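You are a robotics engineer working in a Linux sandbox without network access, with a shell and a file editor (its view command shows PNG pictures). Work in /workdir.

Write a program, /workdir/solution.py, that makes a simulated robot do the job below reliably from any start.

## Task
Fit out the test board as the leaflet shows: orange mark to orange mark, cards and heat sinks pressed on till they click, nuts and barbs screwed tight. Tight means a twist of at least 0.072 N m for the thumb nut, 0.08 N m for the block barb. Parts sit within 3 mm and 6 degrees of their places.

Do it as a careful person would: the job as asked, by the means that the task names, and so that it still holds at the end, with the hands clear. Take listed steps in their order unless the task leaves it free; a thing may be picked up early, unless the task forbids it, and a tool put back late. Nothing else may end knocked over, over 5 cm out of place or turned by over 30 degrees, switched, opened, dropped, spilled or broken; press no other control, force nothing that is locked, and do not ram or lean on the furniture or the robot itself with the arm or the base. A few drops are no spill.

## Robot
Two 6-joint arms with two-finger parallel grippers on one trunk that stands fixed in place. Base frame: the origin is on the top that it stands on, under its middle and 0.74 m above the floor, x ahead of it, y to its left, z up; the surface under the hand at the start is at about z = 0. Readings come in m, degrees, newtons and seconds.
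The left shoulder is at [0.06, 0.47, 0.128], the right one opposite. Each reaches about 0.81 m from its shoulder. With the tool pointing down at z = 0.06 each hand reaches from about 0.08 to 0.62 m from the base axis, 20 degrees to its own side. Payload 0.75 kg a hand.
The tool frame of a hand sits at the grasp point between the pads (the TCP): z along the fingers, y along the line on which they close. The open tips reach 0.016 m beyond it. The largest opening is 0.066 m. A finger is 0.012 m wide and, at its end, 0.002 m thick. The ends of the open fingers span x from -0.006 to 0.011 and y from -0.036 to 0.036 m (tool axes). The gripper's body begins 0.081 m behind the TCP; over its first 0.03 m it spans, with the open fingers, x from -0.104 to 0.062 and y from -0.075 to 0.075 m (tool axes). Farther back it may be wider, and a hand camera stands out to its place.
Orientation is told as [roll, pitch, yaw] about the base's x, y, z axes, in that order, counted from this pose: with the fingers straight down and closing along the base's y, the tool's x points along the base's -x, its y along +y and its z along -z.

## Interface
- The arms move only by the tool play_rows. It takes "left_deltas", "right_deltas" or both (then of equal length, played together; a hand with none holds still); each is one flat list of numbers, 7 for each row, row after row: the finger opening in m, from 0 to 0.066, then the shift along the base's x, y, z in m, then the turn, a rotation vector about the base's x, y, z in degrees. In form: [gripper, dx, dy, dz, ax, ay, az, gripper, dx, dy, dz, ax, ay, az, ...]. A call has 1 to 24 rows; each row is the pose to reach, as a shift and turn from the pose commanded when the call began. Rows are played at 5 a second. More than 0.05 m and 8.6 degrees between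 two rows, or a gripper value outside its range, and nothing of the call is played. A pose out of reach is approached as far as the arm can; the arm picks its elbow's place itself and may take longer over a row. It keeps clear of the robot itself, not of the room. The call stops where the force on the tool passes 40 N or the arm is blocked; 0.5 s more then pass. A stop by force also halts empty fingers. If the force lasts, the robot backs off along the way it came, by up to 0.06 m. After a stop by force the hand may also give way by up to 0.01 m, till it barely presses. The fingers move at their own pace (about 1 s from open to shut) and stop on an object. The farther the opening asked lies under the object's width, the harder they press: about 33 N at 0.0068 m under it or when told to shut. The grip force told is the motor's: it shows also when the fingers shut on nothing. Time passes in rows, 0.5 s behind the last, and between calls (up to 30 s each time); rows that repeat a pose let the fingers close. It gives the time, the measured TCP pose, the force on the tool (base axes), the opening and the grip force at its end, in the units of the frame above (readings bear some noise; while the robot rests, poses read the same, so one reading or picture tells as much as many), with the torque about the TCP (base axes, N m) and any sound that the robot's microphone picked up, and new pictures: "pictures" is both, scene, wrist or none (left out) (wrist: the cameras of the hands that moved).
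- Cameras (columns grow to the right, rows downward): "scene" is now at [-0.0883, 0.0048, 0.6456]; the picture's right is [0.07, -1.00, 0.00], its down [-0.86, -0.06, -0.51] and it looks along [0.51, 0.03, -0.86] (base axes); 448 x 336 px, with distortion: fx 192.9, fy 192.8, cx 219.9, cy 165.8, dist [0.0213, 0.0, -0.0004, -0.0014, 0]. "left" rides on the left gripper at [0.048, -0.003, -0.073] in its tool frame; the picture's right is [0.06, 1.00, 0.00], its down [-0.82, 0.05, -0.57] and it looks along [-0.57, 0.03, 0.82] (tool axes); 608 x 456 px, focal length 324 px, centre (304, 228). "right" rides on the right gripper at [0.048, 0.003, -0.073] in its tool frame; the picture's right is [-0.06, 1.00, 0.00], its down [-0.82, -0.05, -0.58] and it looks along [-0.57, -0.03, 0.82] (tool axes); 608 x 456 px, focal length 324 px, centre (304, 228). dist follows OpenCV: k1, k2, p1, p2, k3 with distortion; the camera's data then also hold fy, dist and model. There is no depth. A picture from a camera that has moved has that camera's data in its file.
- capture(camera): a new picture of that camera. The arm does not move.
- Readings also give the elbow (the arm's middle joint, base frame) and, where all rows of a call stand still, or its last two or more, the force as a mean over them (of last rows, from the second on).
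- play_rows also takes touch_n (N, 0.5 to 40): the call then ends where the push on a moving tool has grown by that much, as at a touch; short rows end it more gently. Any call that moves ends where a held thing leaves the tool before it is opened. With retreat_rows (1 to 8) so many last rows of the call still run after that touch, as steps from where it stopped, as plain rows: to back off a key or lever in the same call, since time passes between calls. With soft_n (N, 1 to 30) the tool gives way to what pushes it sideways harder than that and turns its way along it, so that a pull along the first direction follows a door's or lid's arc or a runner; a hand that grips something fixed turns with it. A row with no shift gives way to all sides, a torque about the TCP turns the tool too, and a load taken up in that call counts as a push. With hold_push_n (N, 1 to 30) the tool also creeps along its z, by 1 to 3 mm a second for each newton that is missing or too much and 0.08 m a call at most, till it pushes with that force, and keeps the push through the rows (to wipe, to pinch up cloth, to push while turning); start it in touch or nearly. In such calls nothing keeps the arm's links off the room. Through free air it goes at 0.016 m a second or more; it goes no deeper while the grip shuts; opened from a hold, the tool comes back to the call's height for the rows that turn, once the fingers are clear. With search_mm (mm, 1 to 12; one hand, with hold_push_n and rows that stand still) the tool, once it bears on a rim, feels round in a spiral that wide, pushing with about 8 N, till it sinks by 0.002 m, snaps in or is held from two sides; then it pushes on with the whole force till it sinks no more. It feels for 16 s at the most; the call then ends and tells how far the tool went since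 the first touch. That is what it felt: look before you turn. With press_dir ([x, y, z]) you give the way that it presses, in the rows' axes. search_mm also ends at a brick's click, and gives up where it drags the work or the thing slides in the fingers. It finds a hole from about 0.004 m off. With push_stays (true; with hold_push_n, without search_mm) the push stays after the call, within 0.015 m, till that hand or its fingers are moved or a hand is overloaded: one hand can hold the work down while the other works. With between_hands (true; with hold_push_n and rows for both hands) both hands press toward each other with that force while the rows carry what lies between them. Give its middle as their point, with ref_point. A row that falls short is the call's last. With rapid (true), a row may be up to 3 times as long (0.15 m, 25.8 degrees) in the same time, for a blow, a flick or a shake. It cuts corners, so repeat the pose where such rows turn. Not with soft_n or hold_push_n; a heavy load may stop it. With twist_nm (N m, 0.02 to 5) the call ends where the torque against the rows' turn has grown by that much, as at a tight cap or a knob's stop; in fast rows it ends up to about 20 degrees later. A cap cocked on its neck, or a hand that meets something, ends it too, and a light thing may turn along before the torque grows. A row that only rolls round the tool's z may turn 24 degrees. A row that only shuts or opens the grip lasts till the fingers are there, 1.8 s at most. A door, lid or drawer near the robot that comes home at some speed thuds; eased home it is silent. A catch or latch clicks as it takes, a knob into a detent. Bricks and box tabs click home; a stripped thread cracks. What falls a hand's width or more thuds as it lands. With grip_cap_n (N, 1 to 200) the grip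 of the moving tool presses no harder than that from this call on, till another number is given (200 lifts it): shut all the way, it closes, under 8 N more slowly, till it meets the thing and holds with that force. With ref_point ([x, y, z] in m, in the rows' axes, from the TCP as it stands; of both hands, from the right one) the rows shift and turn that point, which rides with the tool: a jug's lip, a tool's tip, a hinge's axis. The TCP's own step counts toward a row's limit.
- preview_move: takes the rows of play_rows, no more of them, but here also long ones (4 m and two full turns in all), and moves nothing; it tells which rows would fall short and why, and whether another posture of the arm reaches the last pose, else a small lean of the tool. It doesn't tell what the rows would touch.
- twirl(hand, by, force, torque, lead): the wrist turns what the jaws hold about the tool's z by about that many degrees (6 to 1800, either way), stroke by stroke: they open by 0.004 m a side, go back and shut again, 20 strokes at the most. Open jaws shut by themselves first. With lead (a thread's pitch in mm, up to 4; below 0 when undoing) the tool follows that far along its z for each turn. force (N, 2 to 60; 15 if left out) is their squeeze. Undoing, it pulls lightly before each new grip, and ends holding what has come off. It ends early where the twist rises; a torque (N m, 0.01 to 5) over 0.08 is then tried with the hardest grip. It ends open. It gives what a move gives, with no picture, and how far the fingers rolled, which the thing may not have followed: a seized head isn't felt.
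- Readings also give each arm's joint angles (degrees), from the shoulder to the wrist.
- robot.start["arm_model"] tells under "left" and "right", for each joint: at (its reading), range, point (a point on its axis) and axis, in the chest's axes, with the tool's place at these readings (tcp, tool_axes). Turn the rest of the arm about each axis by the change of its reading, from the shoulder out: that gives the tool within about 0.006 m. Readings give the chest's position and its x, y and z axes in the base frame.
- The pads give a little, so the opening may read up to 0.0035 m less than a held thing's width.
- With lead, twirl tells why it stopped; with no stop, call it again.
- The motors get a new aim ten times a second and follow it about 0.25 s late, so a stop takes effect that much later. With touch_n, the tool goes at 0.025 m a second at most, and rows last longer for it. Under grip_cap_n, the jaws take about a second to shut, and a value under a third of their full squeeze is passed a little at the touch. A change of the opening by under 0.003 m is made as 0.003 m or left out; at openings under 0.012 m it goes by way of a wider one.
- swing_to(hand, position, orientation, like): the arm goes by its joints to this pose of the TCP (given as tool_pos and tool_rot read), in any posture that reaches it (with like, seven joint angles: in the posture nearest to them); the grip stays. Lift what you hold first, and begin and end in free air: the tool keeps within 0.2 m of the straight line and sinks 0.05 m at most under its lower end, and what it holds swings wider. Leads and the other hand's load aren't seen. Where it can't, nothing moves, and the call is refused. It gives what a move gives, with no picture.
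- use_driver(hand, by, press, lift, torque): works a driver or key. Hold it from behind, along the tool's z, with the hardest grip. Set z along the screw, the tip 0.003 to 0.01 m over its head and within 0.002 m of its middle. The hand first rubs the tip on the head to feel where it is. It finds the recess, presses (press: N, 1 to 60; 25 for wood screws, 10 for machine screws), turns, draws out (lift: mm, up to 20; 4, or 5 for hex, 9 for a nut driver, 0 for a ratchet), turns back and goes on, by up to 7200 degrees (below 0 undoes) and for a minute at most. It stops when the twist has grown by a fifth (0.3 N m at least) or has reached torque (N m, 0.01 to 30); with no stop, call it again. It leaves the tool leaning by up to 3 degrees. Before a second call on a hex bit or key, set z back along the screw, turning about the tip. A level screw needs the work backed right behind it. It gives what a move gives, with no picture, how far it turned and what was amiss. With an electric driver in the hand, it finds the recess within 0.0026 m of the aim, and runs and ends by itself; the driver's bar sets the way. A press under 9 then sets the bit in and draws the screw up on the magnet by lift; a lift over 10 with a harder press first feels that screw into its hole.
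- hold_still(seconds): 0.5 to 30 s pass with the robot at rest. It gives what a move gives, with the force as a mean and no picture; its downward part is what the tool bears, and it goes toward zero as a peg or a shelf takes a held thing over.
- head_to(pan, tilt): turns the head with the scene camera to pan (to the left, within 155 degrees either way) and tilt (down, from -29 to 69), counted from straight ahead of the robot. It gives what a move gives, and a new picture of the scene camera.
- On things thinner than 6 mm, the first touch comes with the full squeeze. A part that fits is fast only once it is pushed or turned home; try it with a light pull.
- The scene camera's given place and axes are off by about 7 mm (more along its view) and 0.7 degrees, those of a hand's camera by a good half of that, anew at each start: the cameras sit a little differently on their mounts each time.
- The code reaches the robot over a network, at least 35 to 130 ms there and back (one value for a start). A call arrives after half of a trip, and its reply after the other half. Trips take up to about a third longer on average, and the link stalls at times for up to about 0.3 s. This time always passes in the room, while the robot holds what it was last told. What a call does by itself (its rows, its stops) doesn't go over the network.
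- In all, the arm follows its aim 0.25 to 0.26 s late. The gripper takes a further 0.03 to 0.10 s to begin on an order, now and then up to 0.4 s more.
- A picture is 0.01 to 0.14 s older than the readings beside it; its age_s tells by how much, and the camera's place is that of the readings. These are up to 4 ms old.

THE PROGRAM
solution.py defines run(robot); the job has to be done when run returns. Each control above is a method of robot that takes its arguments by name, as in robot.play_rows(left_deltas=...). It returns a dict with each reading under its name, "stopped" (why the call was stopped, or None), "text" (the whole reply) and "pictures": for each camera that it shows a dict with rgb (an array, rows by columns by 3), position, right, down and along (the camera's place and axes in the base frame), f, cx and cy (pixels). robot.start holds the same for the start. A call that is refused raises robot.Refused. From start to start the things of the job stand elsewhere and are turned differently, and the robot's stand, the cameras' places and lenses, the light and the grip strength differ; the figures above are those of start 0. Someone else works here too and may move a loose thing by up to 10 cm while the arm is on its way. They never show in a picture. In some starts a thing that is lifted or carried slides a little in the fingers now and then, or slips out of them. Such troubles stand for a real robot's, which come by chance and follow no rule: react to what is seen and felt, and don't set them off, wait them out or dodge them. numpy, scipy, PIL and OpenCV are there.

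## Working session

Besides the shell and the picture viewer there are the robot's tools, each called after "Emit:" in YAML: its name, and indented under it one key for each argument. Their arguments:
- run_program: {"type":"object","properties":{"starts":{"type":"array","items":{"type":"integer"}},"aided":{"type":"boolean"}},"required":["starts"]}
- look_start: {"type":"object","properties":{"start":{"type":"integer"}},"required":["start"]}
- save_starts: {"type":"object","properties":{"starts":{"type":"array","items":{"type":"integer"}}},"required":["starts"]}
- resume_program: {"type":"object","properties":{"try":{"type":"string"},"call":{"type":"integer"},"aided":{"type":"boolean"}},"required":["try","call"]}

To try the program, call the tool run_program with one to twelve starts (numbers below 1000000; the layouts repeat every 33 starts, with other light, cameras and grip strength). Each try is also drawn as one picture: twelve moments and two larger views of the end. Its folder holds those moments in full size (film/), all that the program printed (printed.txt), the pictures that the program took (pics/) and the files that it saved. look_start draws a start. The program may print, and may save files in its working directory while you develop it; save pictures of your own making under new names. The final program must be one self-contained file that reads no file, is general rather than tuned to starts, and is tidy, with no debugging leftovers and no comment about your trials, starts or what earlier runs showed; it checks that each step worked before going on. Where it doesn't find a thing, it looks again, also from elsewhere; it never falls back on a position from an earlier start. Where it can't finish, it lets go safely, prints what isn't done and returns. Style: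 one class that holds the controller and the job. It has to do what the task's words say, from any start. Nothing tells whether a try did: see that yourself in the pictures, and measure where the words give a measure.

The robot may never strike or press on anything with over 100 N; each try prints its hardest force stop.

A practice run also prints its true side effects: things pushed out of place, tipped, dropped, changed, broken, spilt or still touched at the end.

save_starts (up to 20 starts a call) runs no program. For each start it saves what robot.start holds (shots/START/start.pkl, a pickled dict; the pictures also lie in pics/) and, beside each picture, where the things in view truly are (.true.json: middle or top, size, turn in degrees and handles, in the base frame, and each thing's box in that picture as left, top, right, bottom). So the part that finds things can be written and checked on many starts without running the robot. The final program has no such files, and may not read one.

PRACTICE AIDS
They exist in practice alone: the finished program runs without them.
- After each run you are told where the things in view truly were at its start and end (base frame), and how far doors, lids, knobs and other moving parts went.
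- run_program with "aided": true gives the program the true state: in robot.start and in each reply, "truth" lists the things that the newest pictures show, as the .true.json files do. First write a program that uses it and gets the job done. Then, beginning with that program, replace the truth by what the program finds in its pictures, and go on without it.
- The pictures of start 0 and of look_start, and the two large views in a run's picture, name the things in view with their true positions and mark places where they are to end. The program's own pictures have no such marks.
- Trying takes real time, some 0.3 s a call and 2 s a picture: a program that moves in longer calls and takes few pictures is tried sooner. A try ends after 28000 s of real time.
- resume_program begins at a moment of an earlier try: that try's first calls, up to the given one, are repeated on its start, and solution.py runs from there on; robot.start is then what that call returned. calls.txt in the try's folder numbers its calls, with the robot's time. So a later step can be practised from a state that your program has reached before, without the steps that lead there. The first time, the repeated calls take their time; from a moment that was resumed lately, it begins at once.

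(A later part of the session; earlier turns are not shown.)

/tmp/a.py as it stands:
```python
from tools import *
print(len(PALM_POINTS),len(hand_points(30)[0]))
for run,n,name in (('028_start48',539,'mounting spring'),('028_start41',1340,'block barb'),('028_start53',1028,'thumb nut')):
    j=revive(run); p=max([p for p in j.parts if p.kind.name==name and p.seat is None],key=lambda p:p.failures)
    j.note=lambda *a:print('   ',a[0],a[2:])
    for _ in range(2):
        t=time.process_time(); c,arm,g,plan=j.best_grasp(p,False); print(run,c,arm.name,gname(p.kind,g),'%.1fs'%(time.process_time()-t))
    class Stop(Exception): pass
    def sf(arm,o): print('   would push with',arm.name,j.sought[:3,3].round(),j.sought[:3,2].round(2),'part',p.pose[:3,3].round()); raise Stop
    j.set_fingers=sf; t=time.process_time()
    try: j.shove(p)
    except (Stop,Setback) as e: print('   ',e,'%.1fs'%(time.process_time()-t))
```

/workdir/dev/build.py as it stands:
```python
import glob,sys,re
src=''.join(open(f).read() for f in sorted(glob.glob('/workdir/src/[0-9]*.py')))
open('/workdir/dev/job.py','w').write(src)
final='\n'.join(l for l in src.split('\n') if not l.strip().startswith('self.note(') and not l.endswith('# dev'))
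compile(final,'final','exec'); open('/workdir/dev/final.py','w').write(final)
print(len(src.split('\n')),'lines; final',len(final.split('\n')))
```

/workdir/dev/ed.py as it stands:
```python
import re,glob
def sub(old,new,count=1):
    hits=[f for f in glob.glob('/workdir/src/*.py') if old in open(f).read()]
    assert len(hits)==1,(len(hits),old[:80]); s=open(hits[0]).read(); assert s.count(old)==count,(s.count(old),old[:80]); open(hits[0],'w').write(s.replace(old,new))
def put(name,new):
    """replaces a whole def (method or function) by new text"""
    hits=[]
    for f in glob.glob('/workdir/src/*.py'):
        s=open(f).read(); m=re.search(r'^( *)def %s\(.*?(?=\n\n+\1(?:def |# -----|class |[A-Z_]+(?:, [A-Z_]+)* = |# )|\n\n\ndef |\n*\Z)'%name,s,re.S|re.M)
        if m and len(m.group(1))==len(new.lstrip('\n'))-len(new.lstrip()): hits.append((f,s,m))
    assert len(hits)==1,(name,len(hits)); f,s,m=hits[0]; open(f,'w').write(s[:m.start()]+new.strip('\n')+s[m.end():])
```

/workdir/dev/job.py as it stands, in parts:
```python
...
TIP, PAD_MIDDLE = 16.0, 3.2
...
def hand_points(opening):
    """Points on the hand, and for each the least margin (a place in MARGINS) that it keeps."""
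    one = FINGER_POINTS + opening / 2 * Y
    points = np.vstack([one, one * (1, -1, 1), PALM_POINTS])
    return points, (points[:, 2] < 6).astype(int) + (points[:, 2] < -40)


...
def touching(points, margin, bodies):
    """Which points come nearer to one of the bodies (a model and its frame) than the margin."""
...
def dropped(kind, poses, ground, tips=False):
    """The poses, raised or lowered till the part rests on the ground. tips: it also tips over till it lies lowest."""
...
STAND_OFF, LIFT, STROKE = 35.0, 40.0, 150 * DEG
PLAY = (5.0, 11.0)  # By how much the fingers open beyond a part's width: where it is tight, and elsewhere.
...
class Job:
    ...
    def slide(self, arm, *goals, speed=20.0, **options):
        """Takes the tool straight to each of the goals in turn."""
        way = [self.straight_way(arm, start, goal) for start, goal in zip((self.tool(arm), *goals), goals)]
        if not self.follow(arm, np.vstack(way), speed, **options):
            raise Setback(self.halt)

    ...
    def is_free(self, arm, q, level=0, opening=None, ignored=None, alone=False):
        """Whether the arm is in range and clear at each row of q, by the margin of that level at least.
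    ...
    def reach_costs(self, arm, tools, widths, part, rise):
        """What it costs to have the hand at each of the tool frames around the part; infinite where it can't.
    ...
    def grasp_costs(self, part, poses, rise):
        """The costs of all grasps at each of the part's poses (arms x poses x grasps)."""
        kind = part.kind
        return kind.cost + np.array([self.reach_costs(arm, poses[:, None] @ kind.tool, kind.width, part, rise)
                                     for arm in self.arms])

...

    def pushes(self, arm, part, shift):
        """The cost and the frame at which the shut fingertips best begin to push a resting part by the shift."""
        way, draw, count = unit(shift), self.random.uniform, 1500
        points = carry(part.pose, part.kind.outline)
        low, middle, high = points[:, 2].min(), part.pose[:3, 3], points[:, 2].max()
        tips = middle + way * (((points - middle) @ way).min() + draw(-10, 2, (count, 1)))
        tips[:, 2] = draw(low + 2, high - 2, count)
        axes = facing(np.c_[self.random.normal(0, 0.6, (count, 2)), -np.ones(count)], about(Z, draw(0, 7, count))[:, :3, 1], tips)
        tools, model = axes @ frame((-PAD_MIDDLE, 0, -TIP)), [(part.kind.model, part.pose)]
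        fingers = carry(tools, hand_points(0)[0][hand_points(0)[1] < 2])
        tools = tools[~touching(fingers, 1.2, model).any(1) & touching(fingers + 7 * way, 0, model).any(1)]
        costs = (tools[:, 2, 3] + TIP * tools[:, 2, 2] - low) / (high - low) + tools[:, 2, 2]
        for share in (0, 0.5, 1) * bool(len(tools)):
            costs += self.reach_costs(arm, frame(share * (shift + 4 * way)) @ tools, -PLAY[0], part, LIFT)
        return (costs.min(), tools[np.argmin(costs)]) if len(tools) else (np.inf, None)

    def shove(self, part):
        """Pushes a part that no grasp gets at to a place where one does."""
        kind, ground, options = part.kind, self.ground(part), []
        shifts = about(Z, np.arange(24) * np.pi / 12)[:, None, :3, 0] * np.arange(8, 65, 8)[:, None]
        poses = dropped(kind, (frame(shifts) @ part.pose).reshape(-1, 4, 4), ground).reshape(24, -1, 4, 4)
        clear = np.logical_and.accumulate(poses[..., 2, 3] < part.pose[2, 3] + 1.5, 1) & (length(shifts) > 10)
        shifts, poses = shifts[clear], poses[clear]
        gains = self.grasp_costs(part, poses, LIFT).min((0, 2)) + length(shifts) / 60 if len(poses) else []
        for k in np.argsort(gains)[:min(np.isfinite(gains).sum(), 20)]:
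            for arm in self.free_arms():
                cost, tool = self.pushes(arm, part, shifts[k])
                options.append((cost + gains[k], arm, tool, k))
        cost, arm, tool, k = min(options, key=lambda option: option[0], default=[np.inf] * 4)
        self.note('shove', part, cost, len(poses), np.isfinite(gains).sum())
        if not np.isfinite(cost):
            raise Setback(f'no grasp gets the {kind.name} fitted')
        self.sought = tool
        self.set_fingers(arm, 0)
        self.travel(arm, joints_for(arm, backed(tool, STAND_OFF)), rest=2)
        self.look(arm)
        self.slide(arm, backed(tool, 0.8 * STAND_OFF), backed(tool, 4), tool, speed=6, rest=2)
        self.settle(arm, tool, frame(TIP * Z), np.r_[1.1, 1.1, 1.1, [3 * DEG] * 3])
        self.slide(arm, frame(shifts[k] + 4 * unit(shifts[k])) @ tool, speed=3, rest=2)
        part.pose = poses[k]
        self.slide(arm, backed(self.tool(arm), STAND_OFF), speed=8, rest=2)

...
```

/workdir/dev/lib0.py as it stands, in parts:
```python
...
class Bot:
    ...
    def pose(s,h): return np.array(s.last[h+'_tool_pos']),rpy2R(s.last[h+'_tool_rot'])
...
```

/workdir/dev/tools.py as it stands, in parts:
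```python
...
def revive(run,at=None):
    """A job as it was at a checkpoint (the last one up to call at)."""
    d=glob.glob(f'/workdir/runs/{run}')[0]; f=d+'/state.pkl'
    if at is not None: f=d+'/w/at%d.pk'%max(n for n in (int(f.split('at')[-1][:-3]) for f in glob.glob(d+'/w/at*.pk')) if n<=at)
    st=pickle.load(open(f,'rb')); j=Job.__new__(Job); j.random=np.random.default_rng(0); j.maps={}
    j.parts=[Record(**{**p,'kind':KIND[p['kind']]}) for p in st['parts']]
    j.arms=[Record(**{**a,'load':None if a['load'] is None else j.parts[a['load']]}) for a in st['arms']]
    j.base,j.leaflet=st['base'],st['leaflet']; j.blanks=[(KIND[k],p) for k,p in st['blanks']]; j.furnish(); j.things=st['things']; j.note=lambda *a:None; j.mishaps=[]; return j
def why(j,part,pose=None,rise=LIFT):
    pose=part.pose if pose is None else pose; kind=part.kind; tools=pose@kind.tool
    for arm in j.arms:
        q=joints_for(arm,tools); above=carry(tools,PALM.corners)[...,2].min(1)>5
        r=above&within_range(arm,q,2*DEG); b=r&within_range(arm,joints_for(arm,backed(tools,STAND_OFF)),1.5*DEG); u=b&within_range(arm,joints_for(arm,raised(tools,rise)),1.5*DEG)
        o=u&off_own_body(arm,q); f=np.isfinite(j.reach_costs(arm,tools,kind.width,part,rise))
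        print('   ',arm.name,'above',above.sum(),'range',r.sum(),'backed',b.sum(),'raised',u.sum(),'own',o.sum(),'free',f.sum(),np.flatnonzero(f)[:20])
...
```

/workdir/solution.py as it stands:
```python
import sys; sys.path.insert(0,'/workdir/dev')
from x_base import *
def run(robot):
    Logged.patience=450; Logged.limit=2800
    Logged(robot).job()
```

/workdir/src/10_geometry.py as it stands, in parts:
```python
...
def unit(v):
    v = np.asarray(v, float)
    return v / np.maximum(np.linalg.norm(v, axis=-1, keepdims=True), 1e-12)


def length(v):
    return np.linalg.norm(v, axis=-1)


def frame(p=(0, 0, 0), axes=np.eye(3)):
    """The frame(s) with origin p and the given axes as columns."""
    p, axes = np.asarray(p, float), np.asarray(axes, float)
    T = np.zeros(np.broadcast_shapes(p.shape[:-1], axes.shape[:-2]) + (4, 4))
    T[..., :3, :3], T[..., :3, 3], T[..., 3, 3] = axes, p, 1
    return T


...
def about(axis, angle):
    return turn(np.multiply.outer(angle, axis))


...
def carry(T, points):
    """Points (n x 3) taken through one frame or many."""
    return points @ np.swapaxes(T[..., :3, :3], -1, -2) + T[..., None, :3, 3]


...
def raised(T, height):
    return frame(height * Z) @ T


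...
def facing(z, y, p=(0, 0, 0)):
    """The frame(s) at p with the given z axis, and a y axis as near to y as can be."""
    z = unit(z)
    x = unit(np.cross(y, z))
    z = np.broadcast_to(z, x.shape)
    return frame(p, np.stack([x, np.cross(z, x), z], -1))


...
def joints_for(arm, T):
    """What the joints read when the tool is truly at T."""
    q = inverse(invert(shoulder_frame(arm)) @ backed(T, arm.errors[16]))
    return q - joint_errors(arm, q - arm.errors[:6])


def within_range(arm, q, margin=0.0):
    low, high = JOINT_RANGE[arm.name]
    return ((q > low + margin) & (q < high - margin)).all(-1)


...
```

```bash
cd /workdir/dev; cat > /tmp/b.py <<'E'
from tools import *
j=revive('028_start53'); p=max([p for p in j.parts if p.kind.name=='thumb nut' and p.seat is None],key=lambda p:p.failures)
print(p.pose.round(2)); why(j,p)
kind,ground=p.kind,j.ground(p)
shifts = about(Z, np.arange(24) * np.pi / 12)[:, None, :3, 0] * np.arange(8, 65, 8)[:, None]
poses = dropped(kind, (frame(shifts) @ p.pose).reshape(-1, 4, 4), ground).reshape(24, -1, 4, 4)
print(poses[...,2,3].round(0))
clear = np.logical_and.accumulate(poses[..., 2, 3] < p.pose[2, 3] + 1.5, 1) & (length(shifts) > 10)
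shifts, poses = shifts[clear], poses[clear]
gains = j.grasp_costs(p, poses, LIFT).min((0, 2))
for s,g in zip(shifts,gains): print(s.round(),g)
for k in np.flatnonzero(np.isfinite(gains)):
  for arm in j.arms:
    shift=shifts[k]; part=p; self=j
    way, draw, count = unit(shift), self.random.uniform, 1500
    points = carry(part.pose, part.kind.outline)
    low, middle, high = points[:, 2].min(), part.pose[:3, 3], points[:, 2].max()
    tips = middle + way * (((points - middle) @ way).min() + draw(-10, 2, (count, 1)))
    tips[:, 2] = draw(low + 2, high - 2, count)
    axes = facing(np.c_[self.random.normal(0, 0.6, (count, 2)), -np.ones(count)], about(Z, draw(0, 7, count))[:, :3, 1], tips)
    tools, model = axes @ frame((-PAD_MIDDLE, 0, -TIP)), [(part.kind.model, part.pose)]
    fingers = carry(tools, hand_points(0)[0][hand_points(0)[1] < 2])
    a=~touching(fingers, 1.2, model).any(1); b=touching(fingers + 7 * way, 0, model).any(1); tools=tools[a&b]
    q=joints_for(arm,tools); r=within_range(arm,q); f=j.is_free(arm,q,0,0,part,alone=True)
    print(shift.round(),arm.name,a.sum(),b.sum(),len(tools),'range',r.sum(),'free',f.sum(),[np.isfinite(self.reach_costs(arm, frame(share * (shift + 4 * way)) @ tools, -PLAY[0], part, LIFT)).sum() for share in (0,.5,1)])
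E
./py /tmp/b.py; sed -n 1,207p ../src/24_parts.py
```

```text
[[ -0.    -0.02   1.   -44.28]
 [ -0.     1.     0.02 -17.37]
 [ -1.    -0.    -0.    23.64]
 [  0.     0.     0.     1.  ]]
    left above 74 range 39 backed 35 raised 35 own 35 free 0 []
    right above 74 range 34 backed 31 raised 31 own 31 free 0 []
[[36. 51. 51. 70. 80. 83. 77. 51.]
 [34. 51. 51. 66. 66. 64. 51. 51.]
 [24. 51. 51. 51. 51. 51. 74. 73.]
 [24. 24. 51. 51. 51. 81. 83. 82.]
 [24. 24. 24. 51. 51. 51. 51. 50.]
 [24. 24. 24. 24. 38. 39. 50. 24.]
 [24. 24. 24. 24. 30. 53. 57. 56.]
 [24. 24. 24. 24. 26. 25. 24. 24.]
 [24. 24. 26. 29. 29. 28. 24. 26.]
 [24. 26. 29. 29. 29. 29. 24. 14.]
 [24. 26. 29. 29. 29. 24. 14.  9.]
 [24. 29. 29. 29. 24. 14. 14.  9.]
 [24. 29. 29. 29. 24. 14.  9.  9.]
 [24. 29. 29. 29. 24. 14. 14.  9.]
 [24. 25. 29. 24. 24. 24. 14.  9.]
 [24. 70. 24. 24. 24. 24. 24. 14.]
 [24. 72. 73. 24. 24. 24. 24. 37.]
 [34. 71. 73. 72. 24. 24. 60. 62.]
 [36. 72. 73. 71. 24. 24. 61. 62.]
 [66. 72. 73. 71. 24. 24. 60. 62.]
 [37. 70. 70. 24. 24. 24. 24. 61.]
 [37. 64. 51. 47. 24. 24. 24. 24.]
 [38. 51. 51. 51. 61. 42. 24. 24.]
 [37. 51. 51. 70. 82. 80. 66. 51.]]
[11. 11.  0.] inf
[ 8. 14.  0.] inf
[12. 21.  0.] inf
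[ 4. 15.  0.] inf
[ 6. 23.  0.] inf
[ 8. 31.  0.] inf
[ 0. 16.  0.] 2.145817950083323
[ 0. 24.  0.] 2.138950616021256
[ 0. 32.  0.] inf
[-4. 15.  0.] 2.113059459502759
[-6. 23.  0.] 2.151600559097841
[-8. 31.  0.] inf
[-8. 14.  0.] inf
[-14.  -8.   0.] inf
[ 0. 16.  0.] left 468 1430 398 range 129 free 0 [np.int64(0), np.int64(7), np.int64(20)]
[ 0. 16.  0.] right 492 1420 412 range 262 free 0 [np.int64(0), np.int64(2), np.int64(17)]
[ 0. 24.  0.] left 454 1444 398 range 149 free 0 [np.int64(0), np.int64(21), np.int64(37)]
[ 0. 24.  0.] right 491 1422 413 range 255 free 0 [np.int64(0), np.int64(6), np.int64(22)]
[-4. 15.  0.] left 616 1353 469 range 173 free 0 [np.int64(0), np.int64(8), np.int64(23)]
[-4. 15.  0.] right 592 1367 459 range 298 free 0 [np.int64(0), np.int64(1), np.int64(7)]
[-6. 23.  0.] left 597 1375 472 range 163 free 0 [np.int64(0), np.int64(8), np.int64(37)]
[-6. 23.  0.] right 606 1362 468 range 304 free 0 [np.int64(0), np.int64(6), np.int64(29)]


# ------------------------------------------------------------------------------------ the parts

UPRIGHT, UPSIDE_DOWN = np.eye(4), about(Y, np.pi)
ON_SIDE, ON_OTHER_SIDE = about(Y, np.pi / 2), about(Y, -np.pi / 2)
LEANS = (30, 38, 45, 52, 60, 90)


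def jaws(spot, across, width, depth, leans=(0,), inward=-Z, fits=0, cost=0.0, off=PAD_MIDDLE):
    """Grasps that close across a spot of a part, with the tips reaching that deep beyond it.

    The hand comes from inward, leaning about the closing line by each of the leans (degrees), to either side
    and with its camera on either side. A grasp that leans by no more than fits serves for fitting the part."""
    return [Record(tool=facing(about(unit(across), lean * DEG)[:3, :3] @ inward, flip * np.asarray(across), spot)
                   @ frame((-off, 0, depth - TIP)), width=width, fits=abs(lean) <= fits, cost=cost + abs(lean) / 90)
            for lean in {sign * lean for lean in leans for sign in (1, -1)} for flip in (1, -1)]


def spun(grasps):
    """The grasps at each twelfth of a half turn about a round part's axis."""
    return [Record(**{**vars(grasp), 'tool': about(Z, k * np.pi / 12) @ grasp.tool})
            for grasp in grasps for k in range(12)]


def kind(name, pieces, grasps, seats, rests, way, entry, lodged=0.0, folds=2, leans=(), homes=(), squeeze=200,
         rounds=4, **traits):
    """A kind of part, described as it sits on the board with its foot at the origin; its frame lies at its middle.

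    entry, lodged: how high over its seat it is at the first touch, and when it waits to be pressed or screwed home.
    folds: how often it looks alike in a turn about z (0: round). homes: its places in a rack.
    rounds: how many stretches of a spiral it may be led along to find its way in."""
    corners = np.vstack([piece.corners for piece in pieces])
    middle = frame((corners.min(0) + corners.max(0)) / 2)
    model = build(placed(invert(middle), pieces), float(np.clip(length(np.ptp(corners, axis=0)) / 40, 1, 3)))
    grasps = [grasp for grasp in grasps if not touching(
        carry(invert(middle) @ grasp.tool, hand_points(grasp.width + 2)[0]), -0.3, [(model, UPRIGHT)]).any()]
    for grasp in grasps:
        grasp.tool = grasp.start = invert(middle) @ grasp.tool
        grasp.span = grasp.width
    columns = {key: np.array([getattr(grasp, key) for grasp in grasps]) for key in ('tool', 'width', 'fits', 'cost')}
    bulk = frame(model.skin[:, :3].mean(0))
    return Record(name=name, model=model, seats=frame(np.array(seats, float)) @ middle, rests=np.array(rests), way=way,
                  entry=entry, lodged=lodged, folds=folds, leans=leans, squeeze=squeeze, rounds=rounds, foot=-middle[:3, 3],
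                  half=model.corners.max(0), radius=length(model.corners).max(), outline=outline_points(model, 9),
                  bulk=bulk[:3, 3], twins=bulk @ turn(np.pi * np.eye(3)) @ invert(bulk),
                  homes=(frame(np.reshape(homes, (-1, 1, 3))) @ about(Z, [0, np.pi])).reshape(-1, 4, 4),
                  grasps=grasps, **columns, **traits)


def heat_sink(name, width, long, height, fins, colour, seat):
    ears = [piece for y in (-1, 1) for piece in ring(11, 4.6, (0, 2.7), (0, y * (long / 2 + 5)), colour)]
    pieces = [box(width, long, (0, 2.8), colour), *ears, *[
        box((x - 0.75, x + 0.75), long, (2, height), colour) for x in np.linspace(-1, 1, fins) * (width - 1.5) / 2]]
    grasps = jaws((0, 0, height / 2), X, width, height / 2 - 3, (0, 15, 30), fits=30)
    grasps += jaws((0, 0, height / 2), X, width, 4, (45, 135, 180), fits=-1, cost=1)
    if long < 60:
        grasps += jaws((0, 0, height / 2 + 2), Y, long, 3.5, (0, *LEANS), fits=-1, cost=0.5)
    grasps += [grasp for x in (-1, 1) for grasp in jaws((0, 0, height / 2), Z, height, 4, (0, 30), x * X, -1, 2)]
    return kind(name, pieces, grasps, [seat], [UPRIGHT, ON_SIDE, UPSIDE_DOWN], 'press', 7, 1.7)


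def processor():
    pieces = [box(45, 37.5, (0, 1.1), 'green'), box(38.5, 32.2, (0.5, 4.1), 'grey'),
              mark([(-18.5, 15.4, 4.1), (-5.8, 15.4, 4.1), (-18.5, 2.7, 4.1)], Z, 'orange')]
    grasps = [grasp for across, width in ((Y, 32.2), (X, 38.5)) for lean, depth in ((0, 2.1), (11, 1.4), (22, 0.5))
              for grasp in jaws((0, 0, 4.1), across, width, depth, (lean,), fits=lean, cost=lean / 10)]
    return kind('processor', pieces, grasps, [(0, 0, 17.8)], [UPRIGHT, UPSIDE_DOWN], 'lay', 2, folds=1, squeeze=20,
                rounds=2, leans=turn(14 * DEG * np.array([X, -X, Y, -Y])))


def water_block():
    pieces = [rounded_box(52.2, 70.4, (5, 20), 3, 'grey'), box(52, 70, (0, 5.1), 'orange'),
              patch(42, 8, 20.9, colour='blue')]
    for y in (-22, 22):
        pieces += ring(20.7, 11.4, (19, 27.6), (0, y))[:2]
    for x, y in STUDS:
        pieces += ring(14, 5.1, (4.9, 7.5), (x, y), 'grey')
        pieces += placed(about(Z, np.arctan2(y, x)), [box((20, 54), 9.2, (4.9, 7.5), 'grey')])
    grasps = jaws((0, 0, 13), X, 52.2, 7, (0, 15, 30), fits=30) + jaws((0, 0, 10), X, 52.2, 4, (180,), cost=1)
    return kind('water block', pieces, grasps, [(0, 0, 21.9)], [UPRIGHT, UPSIDE_DOWN], 'lay', 26.8)


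def round_grasps(width, height, level, depth, fits):
    """Along the axis, centred for twirling; aslant for standing the part up; crosswise or by its ends for carrying it."""
    by_ends = [grasp for x in (-1, 1) for grasp in jaws((0, 0, height / 2), Z, height, 3.5, (0, 25), x * X, -1, 2)]
    return by_ends + spun(jaws((0, 0, level), Y, width, depth, (0,), off=0)
                          + jaws((0, 0, level), Y, width, 3.5, (20, 90, 180), fits=fits, cost=0.5)
                          + jaws((0, 0, level), Y, width, min(width / 2 - 4.7, 3.5), (*LEANS[:-1], 135), cost=0.5))


def spring():
    pieces = [*ring(12, 5, (16.8, 18), colour='grey')[:2], *ring(12, 5, (0, 1.2), colour='grey')[::2],
              drum(10.3, (0.5, 17.5), colour='grey')]
    return kind('mounting spring', pieces, round_grasps(12, 18, 9, 5, 20), [(x, y, 29.4) for x, y in STUDS],
                [UPRIGHT, ON_SIDE], 'lay', 24.2, folds=0)


def thumb_nut():
    pieces = [*ring(17.6, 4.8, (5, 16), colour='grey')[:2], *ring(11.6, 4.8, (0, 5.1), colour='grey')[::2]]
    return kind('thumb nut', pieces, round_grasps(17.6, 16, 10.5, 7.5, 0), [(x, y, 46.7) for x, y in STUDS],
                [UPRIGHT, ON_SIDE, UPSIDE_DOWN], 'screw', 7, 4.1, folds=0, pitch=0.7, torque=0.072)


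def barb():
    pieces = [drum(12.4, (0, 5.5), colour='gold'), drum(19.6, (4.7, 15.9), colour='gold'),
              drum(11.5, (15, 20.8), colour='gold'), mark(circle(9.1, 29), Z), mark(circle(9.5, 0), -Z),
              *[solid(np.vstack([circle(13.3, low), circle(10.9, high)]), 'gold') for low, high in ((19.8, 24.2), (24, 29))]]
    return kind('block barb', pieces, round_grasps(19.6, 29, 10.2, 3.5, 0), [(0, y, 45.6) for y in (22, -22)],
                [UPRIGHT, ON_SIDE], 'screw', 3.9, 3.9, folds=0, rounds=0, pitch=1.3, torque=0.08)


def memory_stick():
    pieces = [box((-46, 63), 6.6, (7, 36), 'grey'), box((-63, -46.1), 6.8, (7, 36), 'orange'),
              box(133.4, 1.3, (0, 31), 'dark'), *[patch((x - 0.8, x + 0.8), 6.6, 36) for x in np.linspace(-36, 53, 10)]]
    grasps = [grasp for x in (0, -20, 20) for grasp in jaws((x, 0, 28), Y, 6.8, 7, (0, 15, 30), fits=30, cost=abs(x) / 15)]
    grasps += [grasp for x in (-52, 52) for grasp in jaws((x, 0, 27), Y, 6.8, 6, (0, 25, 50, 90), fits=-1, cost=0.5)]
    grasps += [grasp for x in (-40, 0, 40) for y in (-1, 1) for grasp in jaws((x, 0, 18), Z, 36, 2, (0,), y * Y, -1, 1)]
    return kind('memory stick', pieces, grasps, [(0, y, 16.8) for y in MEMORY_ROWS],
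                [about(X, np.pi / 2), about(X, -np.pi / 2)], 'press', 13, 4.2, folds=1,
                homes=[(-8, y, 22) for y in RACK_ROWS])


def graphics_card():
    face = frame((0, 0, 39.3), np.array([Y, -Z, -X]).T)
    fans = [mark(circle(size, 15.7, (y, 0)), Z, colour) for y in (-34, 34) for size, colour in ((42, 'dark'), (14, None))]
    pieces = [box(1.6, 150, (13.9, 64), 'dark'), box(1.6, 85, (7.9, 14.4), 'dark'), box(1.6, 85, (0, 8), 'gold'),
              *placed(face, [rounded_box(141.6, 49.2, (0.7, 15.7), 2, 'red'), *fans])]
    grasps = [grasp for y in (0, -20, 20)
              for grasp in jaws((-7.45, y, 54), X, 16.5, 9, (0, 15, 30), fits=30, cost=abs(y) / 15)]
    grasps += [grasp for y in (-55, 55) for grasp in jaws((-7.45, y, 50), X, 16.5, 9, (0, 45, 90), fits=-1, cost=1)]
    grasps += [grasp for y in (-1, 1) for x in (-1, 1) for aslant in (-0.15, 0, 0.3, 0.6)
               for grasp in jaws((-7.45, 56 * y, 39), Z, 50, 5, (0,), unit((x, -aslant * y, 0)), -1, 1 + abs(aslant))]
    return kind('graphics card', pieces, grasps, [(134, 10, 16)], [ON_OTHER_SIDE, ON_SIDE], 'press', 13.7, 3, folds=1,
                homes=[(125, 260, 36)], leans=about(Y, np.radians([-60, -30, 0, 30, 60, -120, 120])))


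# In the leaflet's order.
KINDS = [processor(), heat_sink('long heat sink', 22, 70, 13, 7, 'grey', (92, 45, 16.5)),
         heat_sink('square heat sink', 32, 32, 15, 9, 'gold', (92, -48, 16.5)),
         heat_sink('narrow heat sink', 14, 48, 20, 4, 'blue', (-68, 0, 16.5)),
         water_block(), spring(), thumb_nut(), barb(), memory_stick(), graphics_card()]
SPRING, BARB = KINDS[5], KINDS[7]
SMALL_KINDS = [kind for kind in KINDS if not kind.folds]
LARGE_KINDS = [KINDS[k] for k in (9, 4, 8, 3, 2, 1, 0)]


def between_fingers(kind, tools, rim):
    """From where to where the part extends along the closing line, within the fingers' outline grown by the rim."""
    points = np.float32(np.vstack([kind.model.edges[:, :3], kind.model.skin[::2, :3]]))
    extents = []
    for some in np.array_split(np.float32(invert(tools)), len(tools) // 200 + 1):
        x, y, z = np.moveaxis(carry(some, points), -1, 0)
        inside = (z < TIP + rim) & (np.abs(x - PAD_MIDDLE) < 5 + rim + 0.24 * (TIP - z))
        extents.append(np.c_[np.where(inside, y, 99).min(1), np.where(inside, y, -99).max(1)])
    return np.vstack(extents).T


def stray_grasps(kind, random, count):
    """Listed grasps, shifted and turned at random on the faces that they close on, and set askew to them.

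    Gives the listed ones' numbers, the tool's frames when shut and before that, and the skews."""
    numbers, pads = random.integers(len(kind.grasps), size=count), frame((PAD_MIDDLE, 0, TIP - 4))
    shifts, skews = random.normal(size=(2, count, 3)) * (1, 0, 1) * random.random((2, count, 1))
    shut = kind.tool[numbers] @ pads @ frame(shifts * (2 + 0.2 * kind.radius)) @ about(Y, random.uniform(0, 7, count))
    return numbers, shut @ invert(pads), shut @ turn(skews * 24 * DEG) @ invert(pads), length(skews) * 24 * DEG


def rivals_of(kind):
    """The kinds that may be taken for this one from afar."""
    return [kind] if kind.folds else SMALL_KINDS


def at_home(kind, poses):
    """At which of the poses the part stands in a groove of its rack."""
    return (length(poses[:, None, :3, 3] - kind.homes[:, :3, 3]) < 6).any(1) & (poses[:, 2, 2] > 0.985)


def proud_of(kind, pose, seat):
    """How far a part stands over its seat: a round one at its middle, any other at its highest corner."""
    rises = (carry(pose, kind.model.corners) - carry(seat, kind.model.corners))[:, 2]
    return rises.max() if kind.folds else rises.mean()


def on_table(kind, poses):
    return raised(poses, -carry(poses, kind.model.corners)[..., 2:].min(-2))


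def right_way_up(kind, poses):
    """A spring is alike at both ends, so it is never noted as upside down."""
    return np.where((poses[..., 2:3, 2:3] < -0.5) & (kind is SPRING), poses @ UPSIDE_DOWN, poses)


def spins_of(kind):
    """The turns about its z axis that leave a part as it was."""
    count = kind.folds or 24
    return about(Z, np.arange(count) * 2 * np.pi / count)


def levelled(kind, pose):
    """The pose, with a round part's y axis level; and that set straight on its nearest rest."""
    if not kind.folds:
        pose = facing(pose[:3, 2], np.cross(Z, pose[:3, 2]) + 0.3 * Y * (abs(pose[2, 2]) > 0.98), pose[:3, 3])
        pose = pose @ about(Z, np.pi * (pose[2, 0] > 0.5))
    ups = np.vstack([kind.rests[:, 2, :3], -kind.rests[:, 2, :3], Z]) @ pose[:3, :3].T
    up = ups[np.argmax(ups[:, 2])]
    return pose, nudged(pose, np.r_[0, 0, 0, unit(np.cross(up, Z)) * np.arccos(min(up[2], 1))])
```

```bash
cd /workdir/dev; cat > /tmp/x.py <<'E'
from ed import *
put('pushes','''    def pushes(self, arm, part, shift):
        """The cost and the frame at which the shut fingertips best begin to move a resting part by the shift.

        They push it from behind where there is room, and else drag it by its top."""
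        way, draw, count = unit(shift), self.random.uniform, 3000
        points = carry(part.pose, part.kind.outline)
        low, middle, high = points[:, 2].min(), part.pose[:3, 3], points[:, 2].max()
        tips = middle + way * draw(((points - middle) @ way).min() - 10, 0, (count, 1))
        tips[:, 2] = draw(low + 5, high + 3, count)
        axes = facing(np.c_[self.random.normal(0, 0.5, (count, 2)), -np.ones(count)], about(Z, draw(0, 7, count))[:, :3, 1], tips)
        tools, model = axes @ frame((-PAD_MIDDLE, 0, -TIP)), [(part.kind.model, part.pose)]
        fingers = carry(tools, hand_points(0)[0][hand_points(0)[1] < 2])
        meets = touching(fingers + 7 * way, 0, model) | touching(fingers - 2.5 * Z, 0, model)
        tools = tools[~touching(fingers, 0.8, model).any(1) & meets.any(1)]
        costs = (tools[:, 2, 3] + TIP * tools[:, 2, 2] - low) / (high - low) + tools[:, 2, 2]
        for share in (0, 0.5, 1) * bool(len(tools)):
            costs += self.reach_costs(arm, frame(share * (shift + 4 * way) - 3 * Z) @ tools, -PLAY[0], part, LIFT)
        return (costs.min(), tools[np.argmin(costs)]) if len(tools) else (np.inf, None)
''')
sub("""        self.slide(arm, frame(shifts[k] + 4 * unit(shifts[k])) @ tool, speed=3, rest=2)
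""","""        self.slide(arm, raised(tool, -4), frame(shifts[k] + 4 * unit(shifts[k]) - 4 * Z) @ tool, speed=3, rest=2, touches=True)
""")
E
PYTHONPATH=. python3 /tmp/x.py; python3 build.py; ./py /tmp/a.py
```

```text
2562 lines; final 2539
244 436
028_start48 inf left 0 1.3s
028_start48 inf left 0 1.4s
    shove (inf, 0, np.int64(0))
    no grasp gets the mounting spring fitted 0.0s
028_start41 inf left 0 1.0s
028_start41 inf left 0 0.9s
    shove (inf, 151, np.int64(0))
    no grasp gets the block barb fitted 0.4s
028_start53 inf left 0 2.0s
028_start53 inf left 0 2.1s
    shove (np.float64(2.581031058438506), 14, np.int64(4))
   would push with left [-38. -13.  49.] [-0.21 -0.3  -0.93] part [-44. -17.  24.]
     4.3s
```

```bash
cd /workdir/dev; cat > /tmp/b.py <<'E'
from tools import *
j=revive('028_start48'); p=max([p for p in j.parts if p.kind.name=='mounting spring' and p.seat is None],key=lambda p:p.failures)
print(p.pose.round(2), j.arms[1].shoulder[:3,3], j.base[:3,3]); why(j,p)
kind,ground=p.kind,j.ground(p)
shifts = about(Z, np.arange(24) * np.pi / 12)[:, None, :3, 0] * np.arange(8, 65, 8)[:, None]
poses = dropped(kind, (frame(shifts) @ p.pose).reshape(-1, 4, 4), ground).reshape(24, -1, 4, 4)
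print(poses[::3,:,2,3].round(1))
E
./py /tmp/b.py; grep -n "mounting spring" ../runs/028_start48/out.txt | head -20 | cut -c1-220; ls ../runs/028_start48 | head; sed -n 1,30p ../runs/028_start48/calls.txt | cut -c1-200
```

```text
[[   0.98   -0.15    0.1  -189.39]
 [   0.14    0.98    0.13 -396.33]
 [  -0.12   -0.11    0.99    8.34]
 [   0.      0.      0.      1.  ]] [-250.2  -495.34  128.  ] [-310.1   -25.34    0.  ]
    left above 216 range 0 backed 0 raised 0 own 0 free 0 []
    right above 216 range 45 backed 45 raised 45 own 0 free 0 []
[[ 9.9  9.9  9.9  9.9  9.9  9.9  9.9  9.9]
 [ 9.9  9.9  9.9  9.9  9.9  9.9  9.9  9.9]
 [ 9.9  9.9  9.9  9.9  9.9  9.9  9.9  9.9]
 [ 9.9  9.9  9.9  9.9  9.9  9.9  9.9  9.9]
 [ 9.9 20.1 20.8 20.8 21.5 21.8 21.8 21.8]
 [20.1 21.5 21.8 21.8 21.8 96.1 97.5 97.8]
 [19.8 20.8 21.8 21.8 21.8 21.8 21.8 96.1]
 [ 9.9  9.9  9.9  9.9  9.9  9.9  9.9  9.9]]
1:  96 doubtful True mounting spring at [  98.5 -207.2    9. ] up [ 0. -0.  1.] true [  98. -207.    9.] yaw -13.0 tilt 0 1.07 0.80 0.34
2: 100 doubtful True mounting spring at [-244.5 -275.5    9. ] up [-0.  0.  1.] true [-245. -276.    9.] yaw 4.0 tilt 0 0.97 0.75 0.30
3: 104 doubtful True mounting spring at [-187.8 -395.     9. ] up [0. 0. 1.] true [-188. -395.    9.] yaw -155.0 tilt 0 1.06 0.68 0.26
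147:===== mounting spring t 501.2
149: 333 examined 0.33 [0.0 0.0 0.2 | 0.0 0.0 0.0] 0.00 right mounting spring at [  98.8 -207.2    9. ] up [-0.  0.  1.] true [ 116. -259.    9.] yaw -23.0 tilt 0 0.69 0.51 0.26
150:     take mounting spring right 32 lean 0 w 12 fits True
152:Setback: the mounting spring is not where it was.
153: 343 not found mounting spring at [  98.8 -207.2    9. ] up [-0.  0.  1.] true [ 116. -259.    9.] yaw -23.0 tilt 0 0.32 0.33 0.09
154:Setback: the mounting spring is not where it was.
155:     search mounting spring [  99. -207.    9.]
156: 358 doubtful True mounting spring at [ 116.6 -258.5    9. ] up [0. 0. 1.] true [ 116. -259.    9.] yaw -23.0 tilt 0 1.11 0.81 0.32
157: 362 examined 0.48 [0.0 0.0 0.0 | 0.0 0.0 0.0] 0.00 right mounting spring at [ 116.2 -258.7    9. ] up [ 0. -0.  1.] true [ 116. -259.    9.] yaw -23.0 tilt 0 0.94 0.81 0.26
158:     take mounting spring right 15 lean 0 w 12 fits True
175: 390 verified [-0.2 0.1 0.9 | 2.1 -3.2 -0.1] 0.50 proud 0.90 mounting spring at [ 43.8 -39.9  39.3] up [0.06 0.04 1.  ] true [ 43. -40.  39.] yaw -24.0 tilt 0 
176:===== mounting spring t 602.0
178: 394 examined 0.51 [0.0 0.0 0.2 | 0.0 0.0 0.0] 1.70 right mounting spring at [-245.1 -276.2    9. ] up [0. 0. 1.] true [-245. -276.    9.] yaw 4.0 tilt 0 0.98 0.83 0.35
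179:     take mounting spring right 132 lean 20 w 12 fits True
199: 426 verified [0.5 0.5 0.3 | -0.3 1.3 0.1] 0.61 proud 0.28 mounting spring at [44.5 40.5 38.7] up [-0.   -0.02  1.  ] true [45. 40. 39.] yaw -54.0 tilt 0 
200:===== mounting spring t 661.8
202: 430 examined 0.47 [0.0 0.0 -0.4 | 0.0 0.0 0.0] 1.53 right mounting spring at [-168.9 -136.6    9. ] up [0. 0. 1.] true [-169. -137.    9.] yaw -12.0 tilt 0 0.95 0.82 0.27
calls.txt
film
film.png
out.txt
pics
printed.txt
solution.py
state.pkl
w
1 0.8 s swing_to
2 3.0 s play_rows
3 3.8 s swing_to
4 6.8 s play_rows
5 7.9 s head_to
6 8.0 s capture
7 11.7 s play_rows
8 11.8 s capture
9 16.2 s play_rows
10 16.2 s capture
11 18.6 s play_rows
12 18.7 s capture
13 22.4 s play_rows
14 22.5 s capture
15 25.8 s play_rows
16 25.8 s capture
17 28.9 s play_rows
18 29.1 s capture
19 31.5 s play_rows
20 31.6 s capture
21 34.5 s play_rows
22 34.5 s capture
23 37.0 s play_rows
24 38.4 s play_rows
25 38.5 s capture
26 39.9 s play_rows
27 40.0 s capture
28 41.4 s play_rows
29 41.5 s capture
30 45.6 s play_rows
```

```bash
cd /workdir/dev; cat lay.py; ls ../shots | tr '\n' ' '; ./py lay.py 15 | head -40
```

```text
from tools import *
import json
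def layout(n):
    t=json.load(open(f'/workdir/shots/{n}/pics/000_scene.true.json')); t=t if isinstance(t,list) else t['things']
    st=[np.array(x['centre'])*1000 for x in t if x['name']=='memory stick']
    return t,st
def pose_of(t,shift):
    k=KIND[t['name']]; c=np.array(t['centre'])*1000+shift; yaw=t['yaw']*DEG
    if k.name=='processor': return frame(c)@about(Z,yaw+np.pi/2)
    if k.folds: return frame(c)@about(Z,yaw+np.pi/2)@(ON_SIDE if t['tilt']>60 else UPRIGHT)
    return frame(c)@about(Z,yaw+np.pi/2)@(about(X,np.pi/2)@about(Z,np.pi/2) if t['tilt']>60 else UPRIGHT)
def job_for(n):
    t,st=layout(n); j=revive('027_start2',200); 
    dx=st[0][0]+8; dy=max(s[1] for s in st)-283; base=frame((-dx,-dy,0))
    for a in j.arms: a.errors=np.zeros(23); a.shoulder=base@frame(SHOULDERS[a.name]); a.q=j.parking(a,25)
    j.base=base; j.furnish(); sh=base[:3,3]
    j.parts=[Record(kind=KIND[x['name']],pose=pose_of(x,sh),seat=None,failures=0) for x in t if x['name'] in KIND and x['name'] not in('graphics card','memory stick')]
    for p in j.parts:
        p.pose=dropped(p.kind,levelled(p.kind,p.pose)[1][None],j.ground(p))[0]
    return j
if __name__=='__main__':
  for n in range(33):
    j=job_for(n); out=[]
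    for p in j.parts:
        c,a,g,_=j.best_grasp(p,False)
        if c>=(6 if p.pose[2,2]>0.9 else 9): out.append('%s%s %s %.1f %s'%(p.kind.name.split()[0 if 'sink' in p.kind.name else -1],'' if p.pose[2,2]>.9 else '(lying)',(invert(j.base)@p.pose)[:2,3].round().astype(int),c,'*' if isinstance(gname(p.kind,g),str) else ''))
    print(n,j.base[:2,3].round(),'; '.join(out),flush=True)
0 1 10 11 12 13 14 15 16 17 18 19 2 20 21 22 23 24 25 26 27 28 29 3 30 31 32 33 34 4 5 6 7 8 9 0 [-303.  -25.] barb(lying) [ 564 -176] 12.4 *
1 [-303.  -25.] narrow(lying) [120  72] 12.7 *; nut(lying) [481 -68] 9.2 *; barb(lying) [145 -54] 12.9 *; barb(lying) [ 378 -144] 10.4 
2 [-303. -125.] square [ 60 333] 8.4 *; barb(lying) [470 -63] 12.2 *
3 [-253.  -25.] spring(lying) [ 339 -122] 12.2 ; narrow(lying) [ 78 125] 13.7 *; long [ 37 264] 10.2 *; barb(lying) [  41 -126] 24.8 *; barb(lying) [65 70] 17.4 *
4 [-303.  -25.] narrow(lying) [245 508] 19.3 ; barb(lying) [ 425 -132] 10.5 
5 [-303.   25.] narrow(lying) [ 84 248] 10.6 ; long [ 75 126] 13.6 *; barb(lying) [ 451 -235] 10.7 ; barb(lying) [ 116 -191] 11.2 
6 [-303.  -25.] narrow(lying) [106 108] 15.1 *; nut(lying) [ 355 -128] 9.4 *
7 [-253.  -25.] spring [  25 -341] 14.3 *; long [ 36 261] 8.3 *; barb(lying) [ 383 -129] 10.3 
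8 [-253.  -75.] barb(lying) [71 62] 9.5 *
9 [-253.   25.] narrow(lying) [ 70 312] 26.8 *; barb(lying) [ 260 -315] 11.3 
10 [-303.  -75.] barb(lying) [144  79] 12.5 *
11 [-303.  -25.] narrow(lying) [ 94 260] 13.0 *; barb(lying) [ 483 -327] 9.8 ; barb(lying) [ 370 -119] 10.9 
12 [-303.  -25.] barb(lying) [ 166 -311] 11.3 
13 [-303.  -25.] long [491 154] 7.9 *; square [ 28 234] 6.4 
14 [-303.  -25.] barb(lying) [ 405 -139] 10.2 
15 [-303.  -25.] spring [ 115 -370] 8.8 *; narrow(lying) [196 416] 13.9 *; barb(lying) [  27 -102] 11.3 *; barb(lying) [ 128 -229] 10.3 
16 [-303.  -25.] 
17 [-303.  -25.] narrow(lying) [189 384] 12.6 *
18 [-303.  -75.] narrow(lying) [330 562] 11.1 ; square [ 38 190] 6.3 ; barb(lying) [138 -40] 12.8 *
19 [-303.  -25.] barb(lying) [ 136 -337] 10.2 ; barb(lying) [  97 -153] 12.0 
20 [-303.  -25.] narrow(lying) [221 440] 21.1 *; long [ 96 309] 9.2 *; barb(lying) [ 86 -71] 12.2 ; barb(lying) [ 404 -170] 10.4 
21 [-303.  -25.] narrow(lying) [398 510] 11.1 ; barb(lying) [148 -13] 12.6 *; barb(lying) [ 422 -170] 9.9 
22 [-303.  -75.] nut(lying) [412 -75] 9.2 *; barb(lying) [ 369 -267] 11.6 
23 [-303. -225.] barb(lying) [404 -39] 11.3 ; barb(lying) [155  18] 9.6 
24 [-253.  -75.] barb(lying) [ 99 -28] 13.3 *; barb(lying) [ 351 -123] 10.6 
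25 [-303. -125.] barb(lying) [165 168] 10.9 ; barb(lying) [ 160 -184] 9.8 
26 [-303. -225.] nut(lying) [199 -54] 12.4 ; nut(lying) [193 110] 11.5 *; barb(lying) [356  83] 9.6 *; barb(lying) [151 -50] 12.9 *
27 [-253.   25.] narrow(lying) [ 87 339] 9.9 *; barb(lying) [ 238 -171] 10.7 ; barb(lying) [ 134 -252] 11.2 
28 [-253.   25.] spring(lying) [ 331 -176] 10.3 ; long [504 225] inf ; barb(lying) [ 392 -197] 10.9 
29 [-253.  -75.] narrow(lying) [ 38 121] 25.2 *; barb(lying) [  86 -151] 9.4 *; barb(lying) [ 88 -93] 18.7 *
30 [-253.   25.] barb(lying) [ 111 -293] 11.1 ; barb(lying) [  12 -290] 14.8 *
31 [-253.   25.] spring(lying) [146 -68] 14.2 *; spring(lying) [ 245 -173] 10.9 ; narrow(lying) [ 24 343] inf ; square [ 31 273] 8.6 *; barb(lying) [  84 -294] 9.9 *; barb(lying) [ 438 -156] 11.2 
32 [-303.  -25.] narrow(lying) [159 310] 12.6 ; barb(lying) [478 -20] 11.4 ; barb(lying) [ 195 -145] 11.5 
```

```bash
cd /workdir; ls -t dev | head -70 | tr '\n' ' '; grep -l preview_move runs/*/solution.py dev/*.py 2>/dev/null | tail
```

```text
runs/008_start0/solution.py
dev/x_self.py
```

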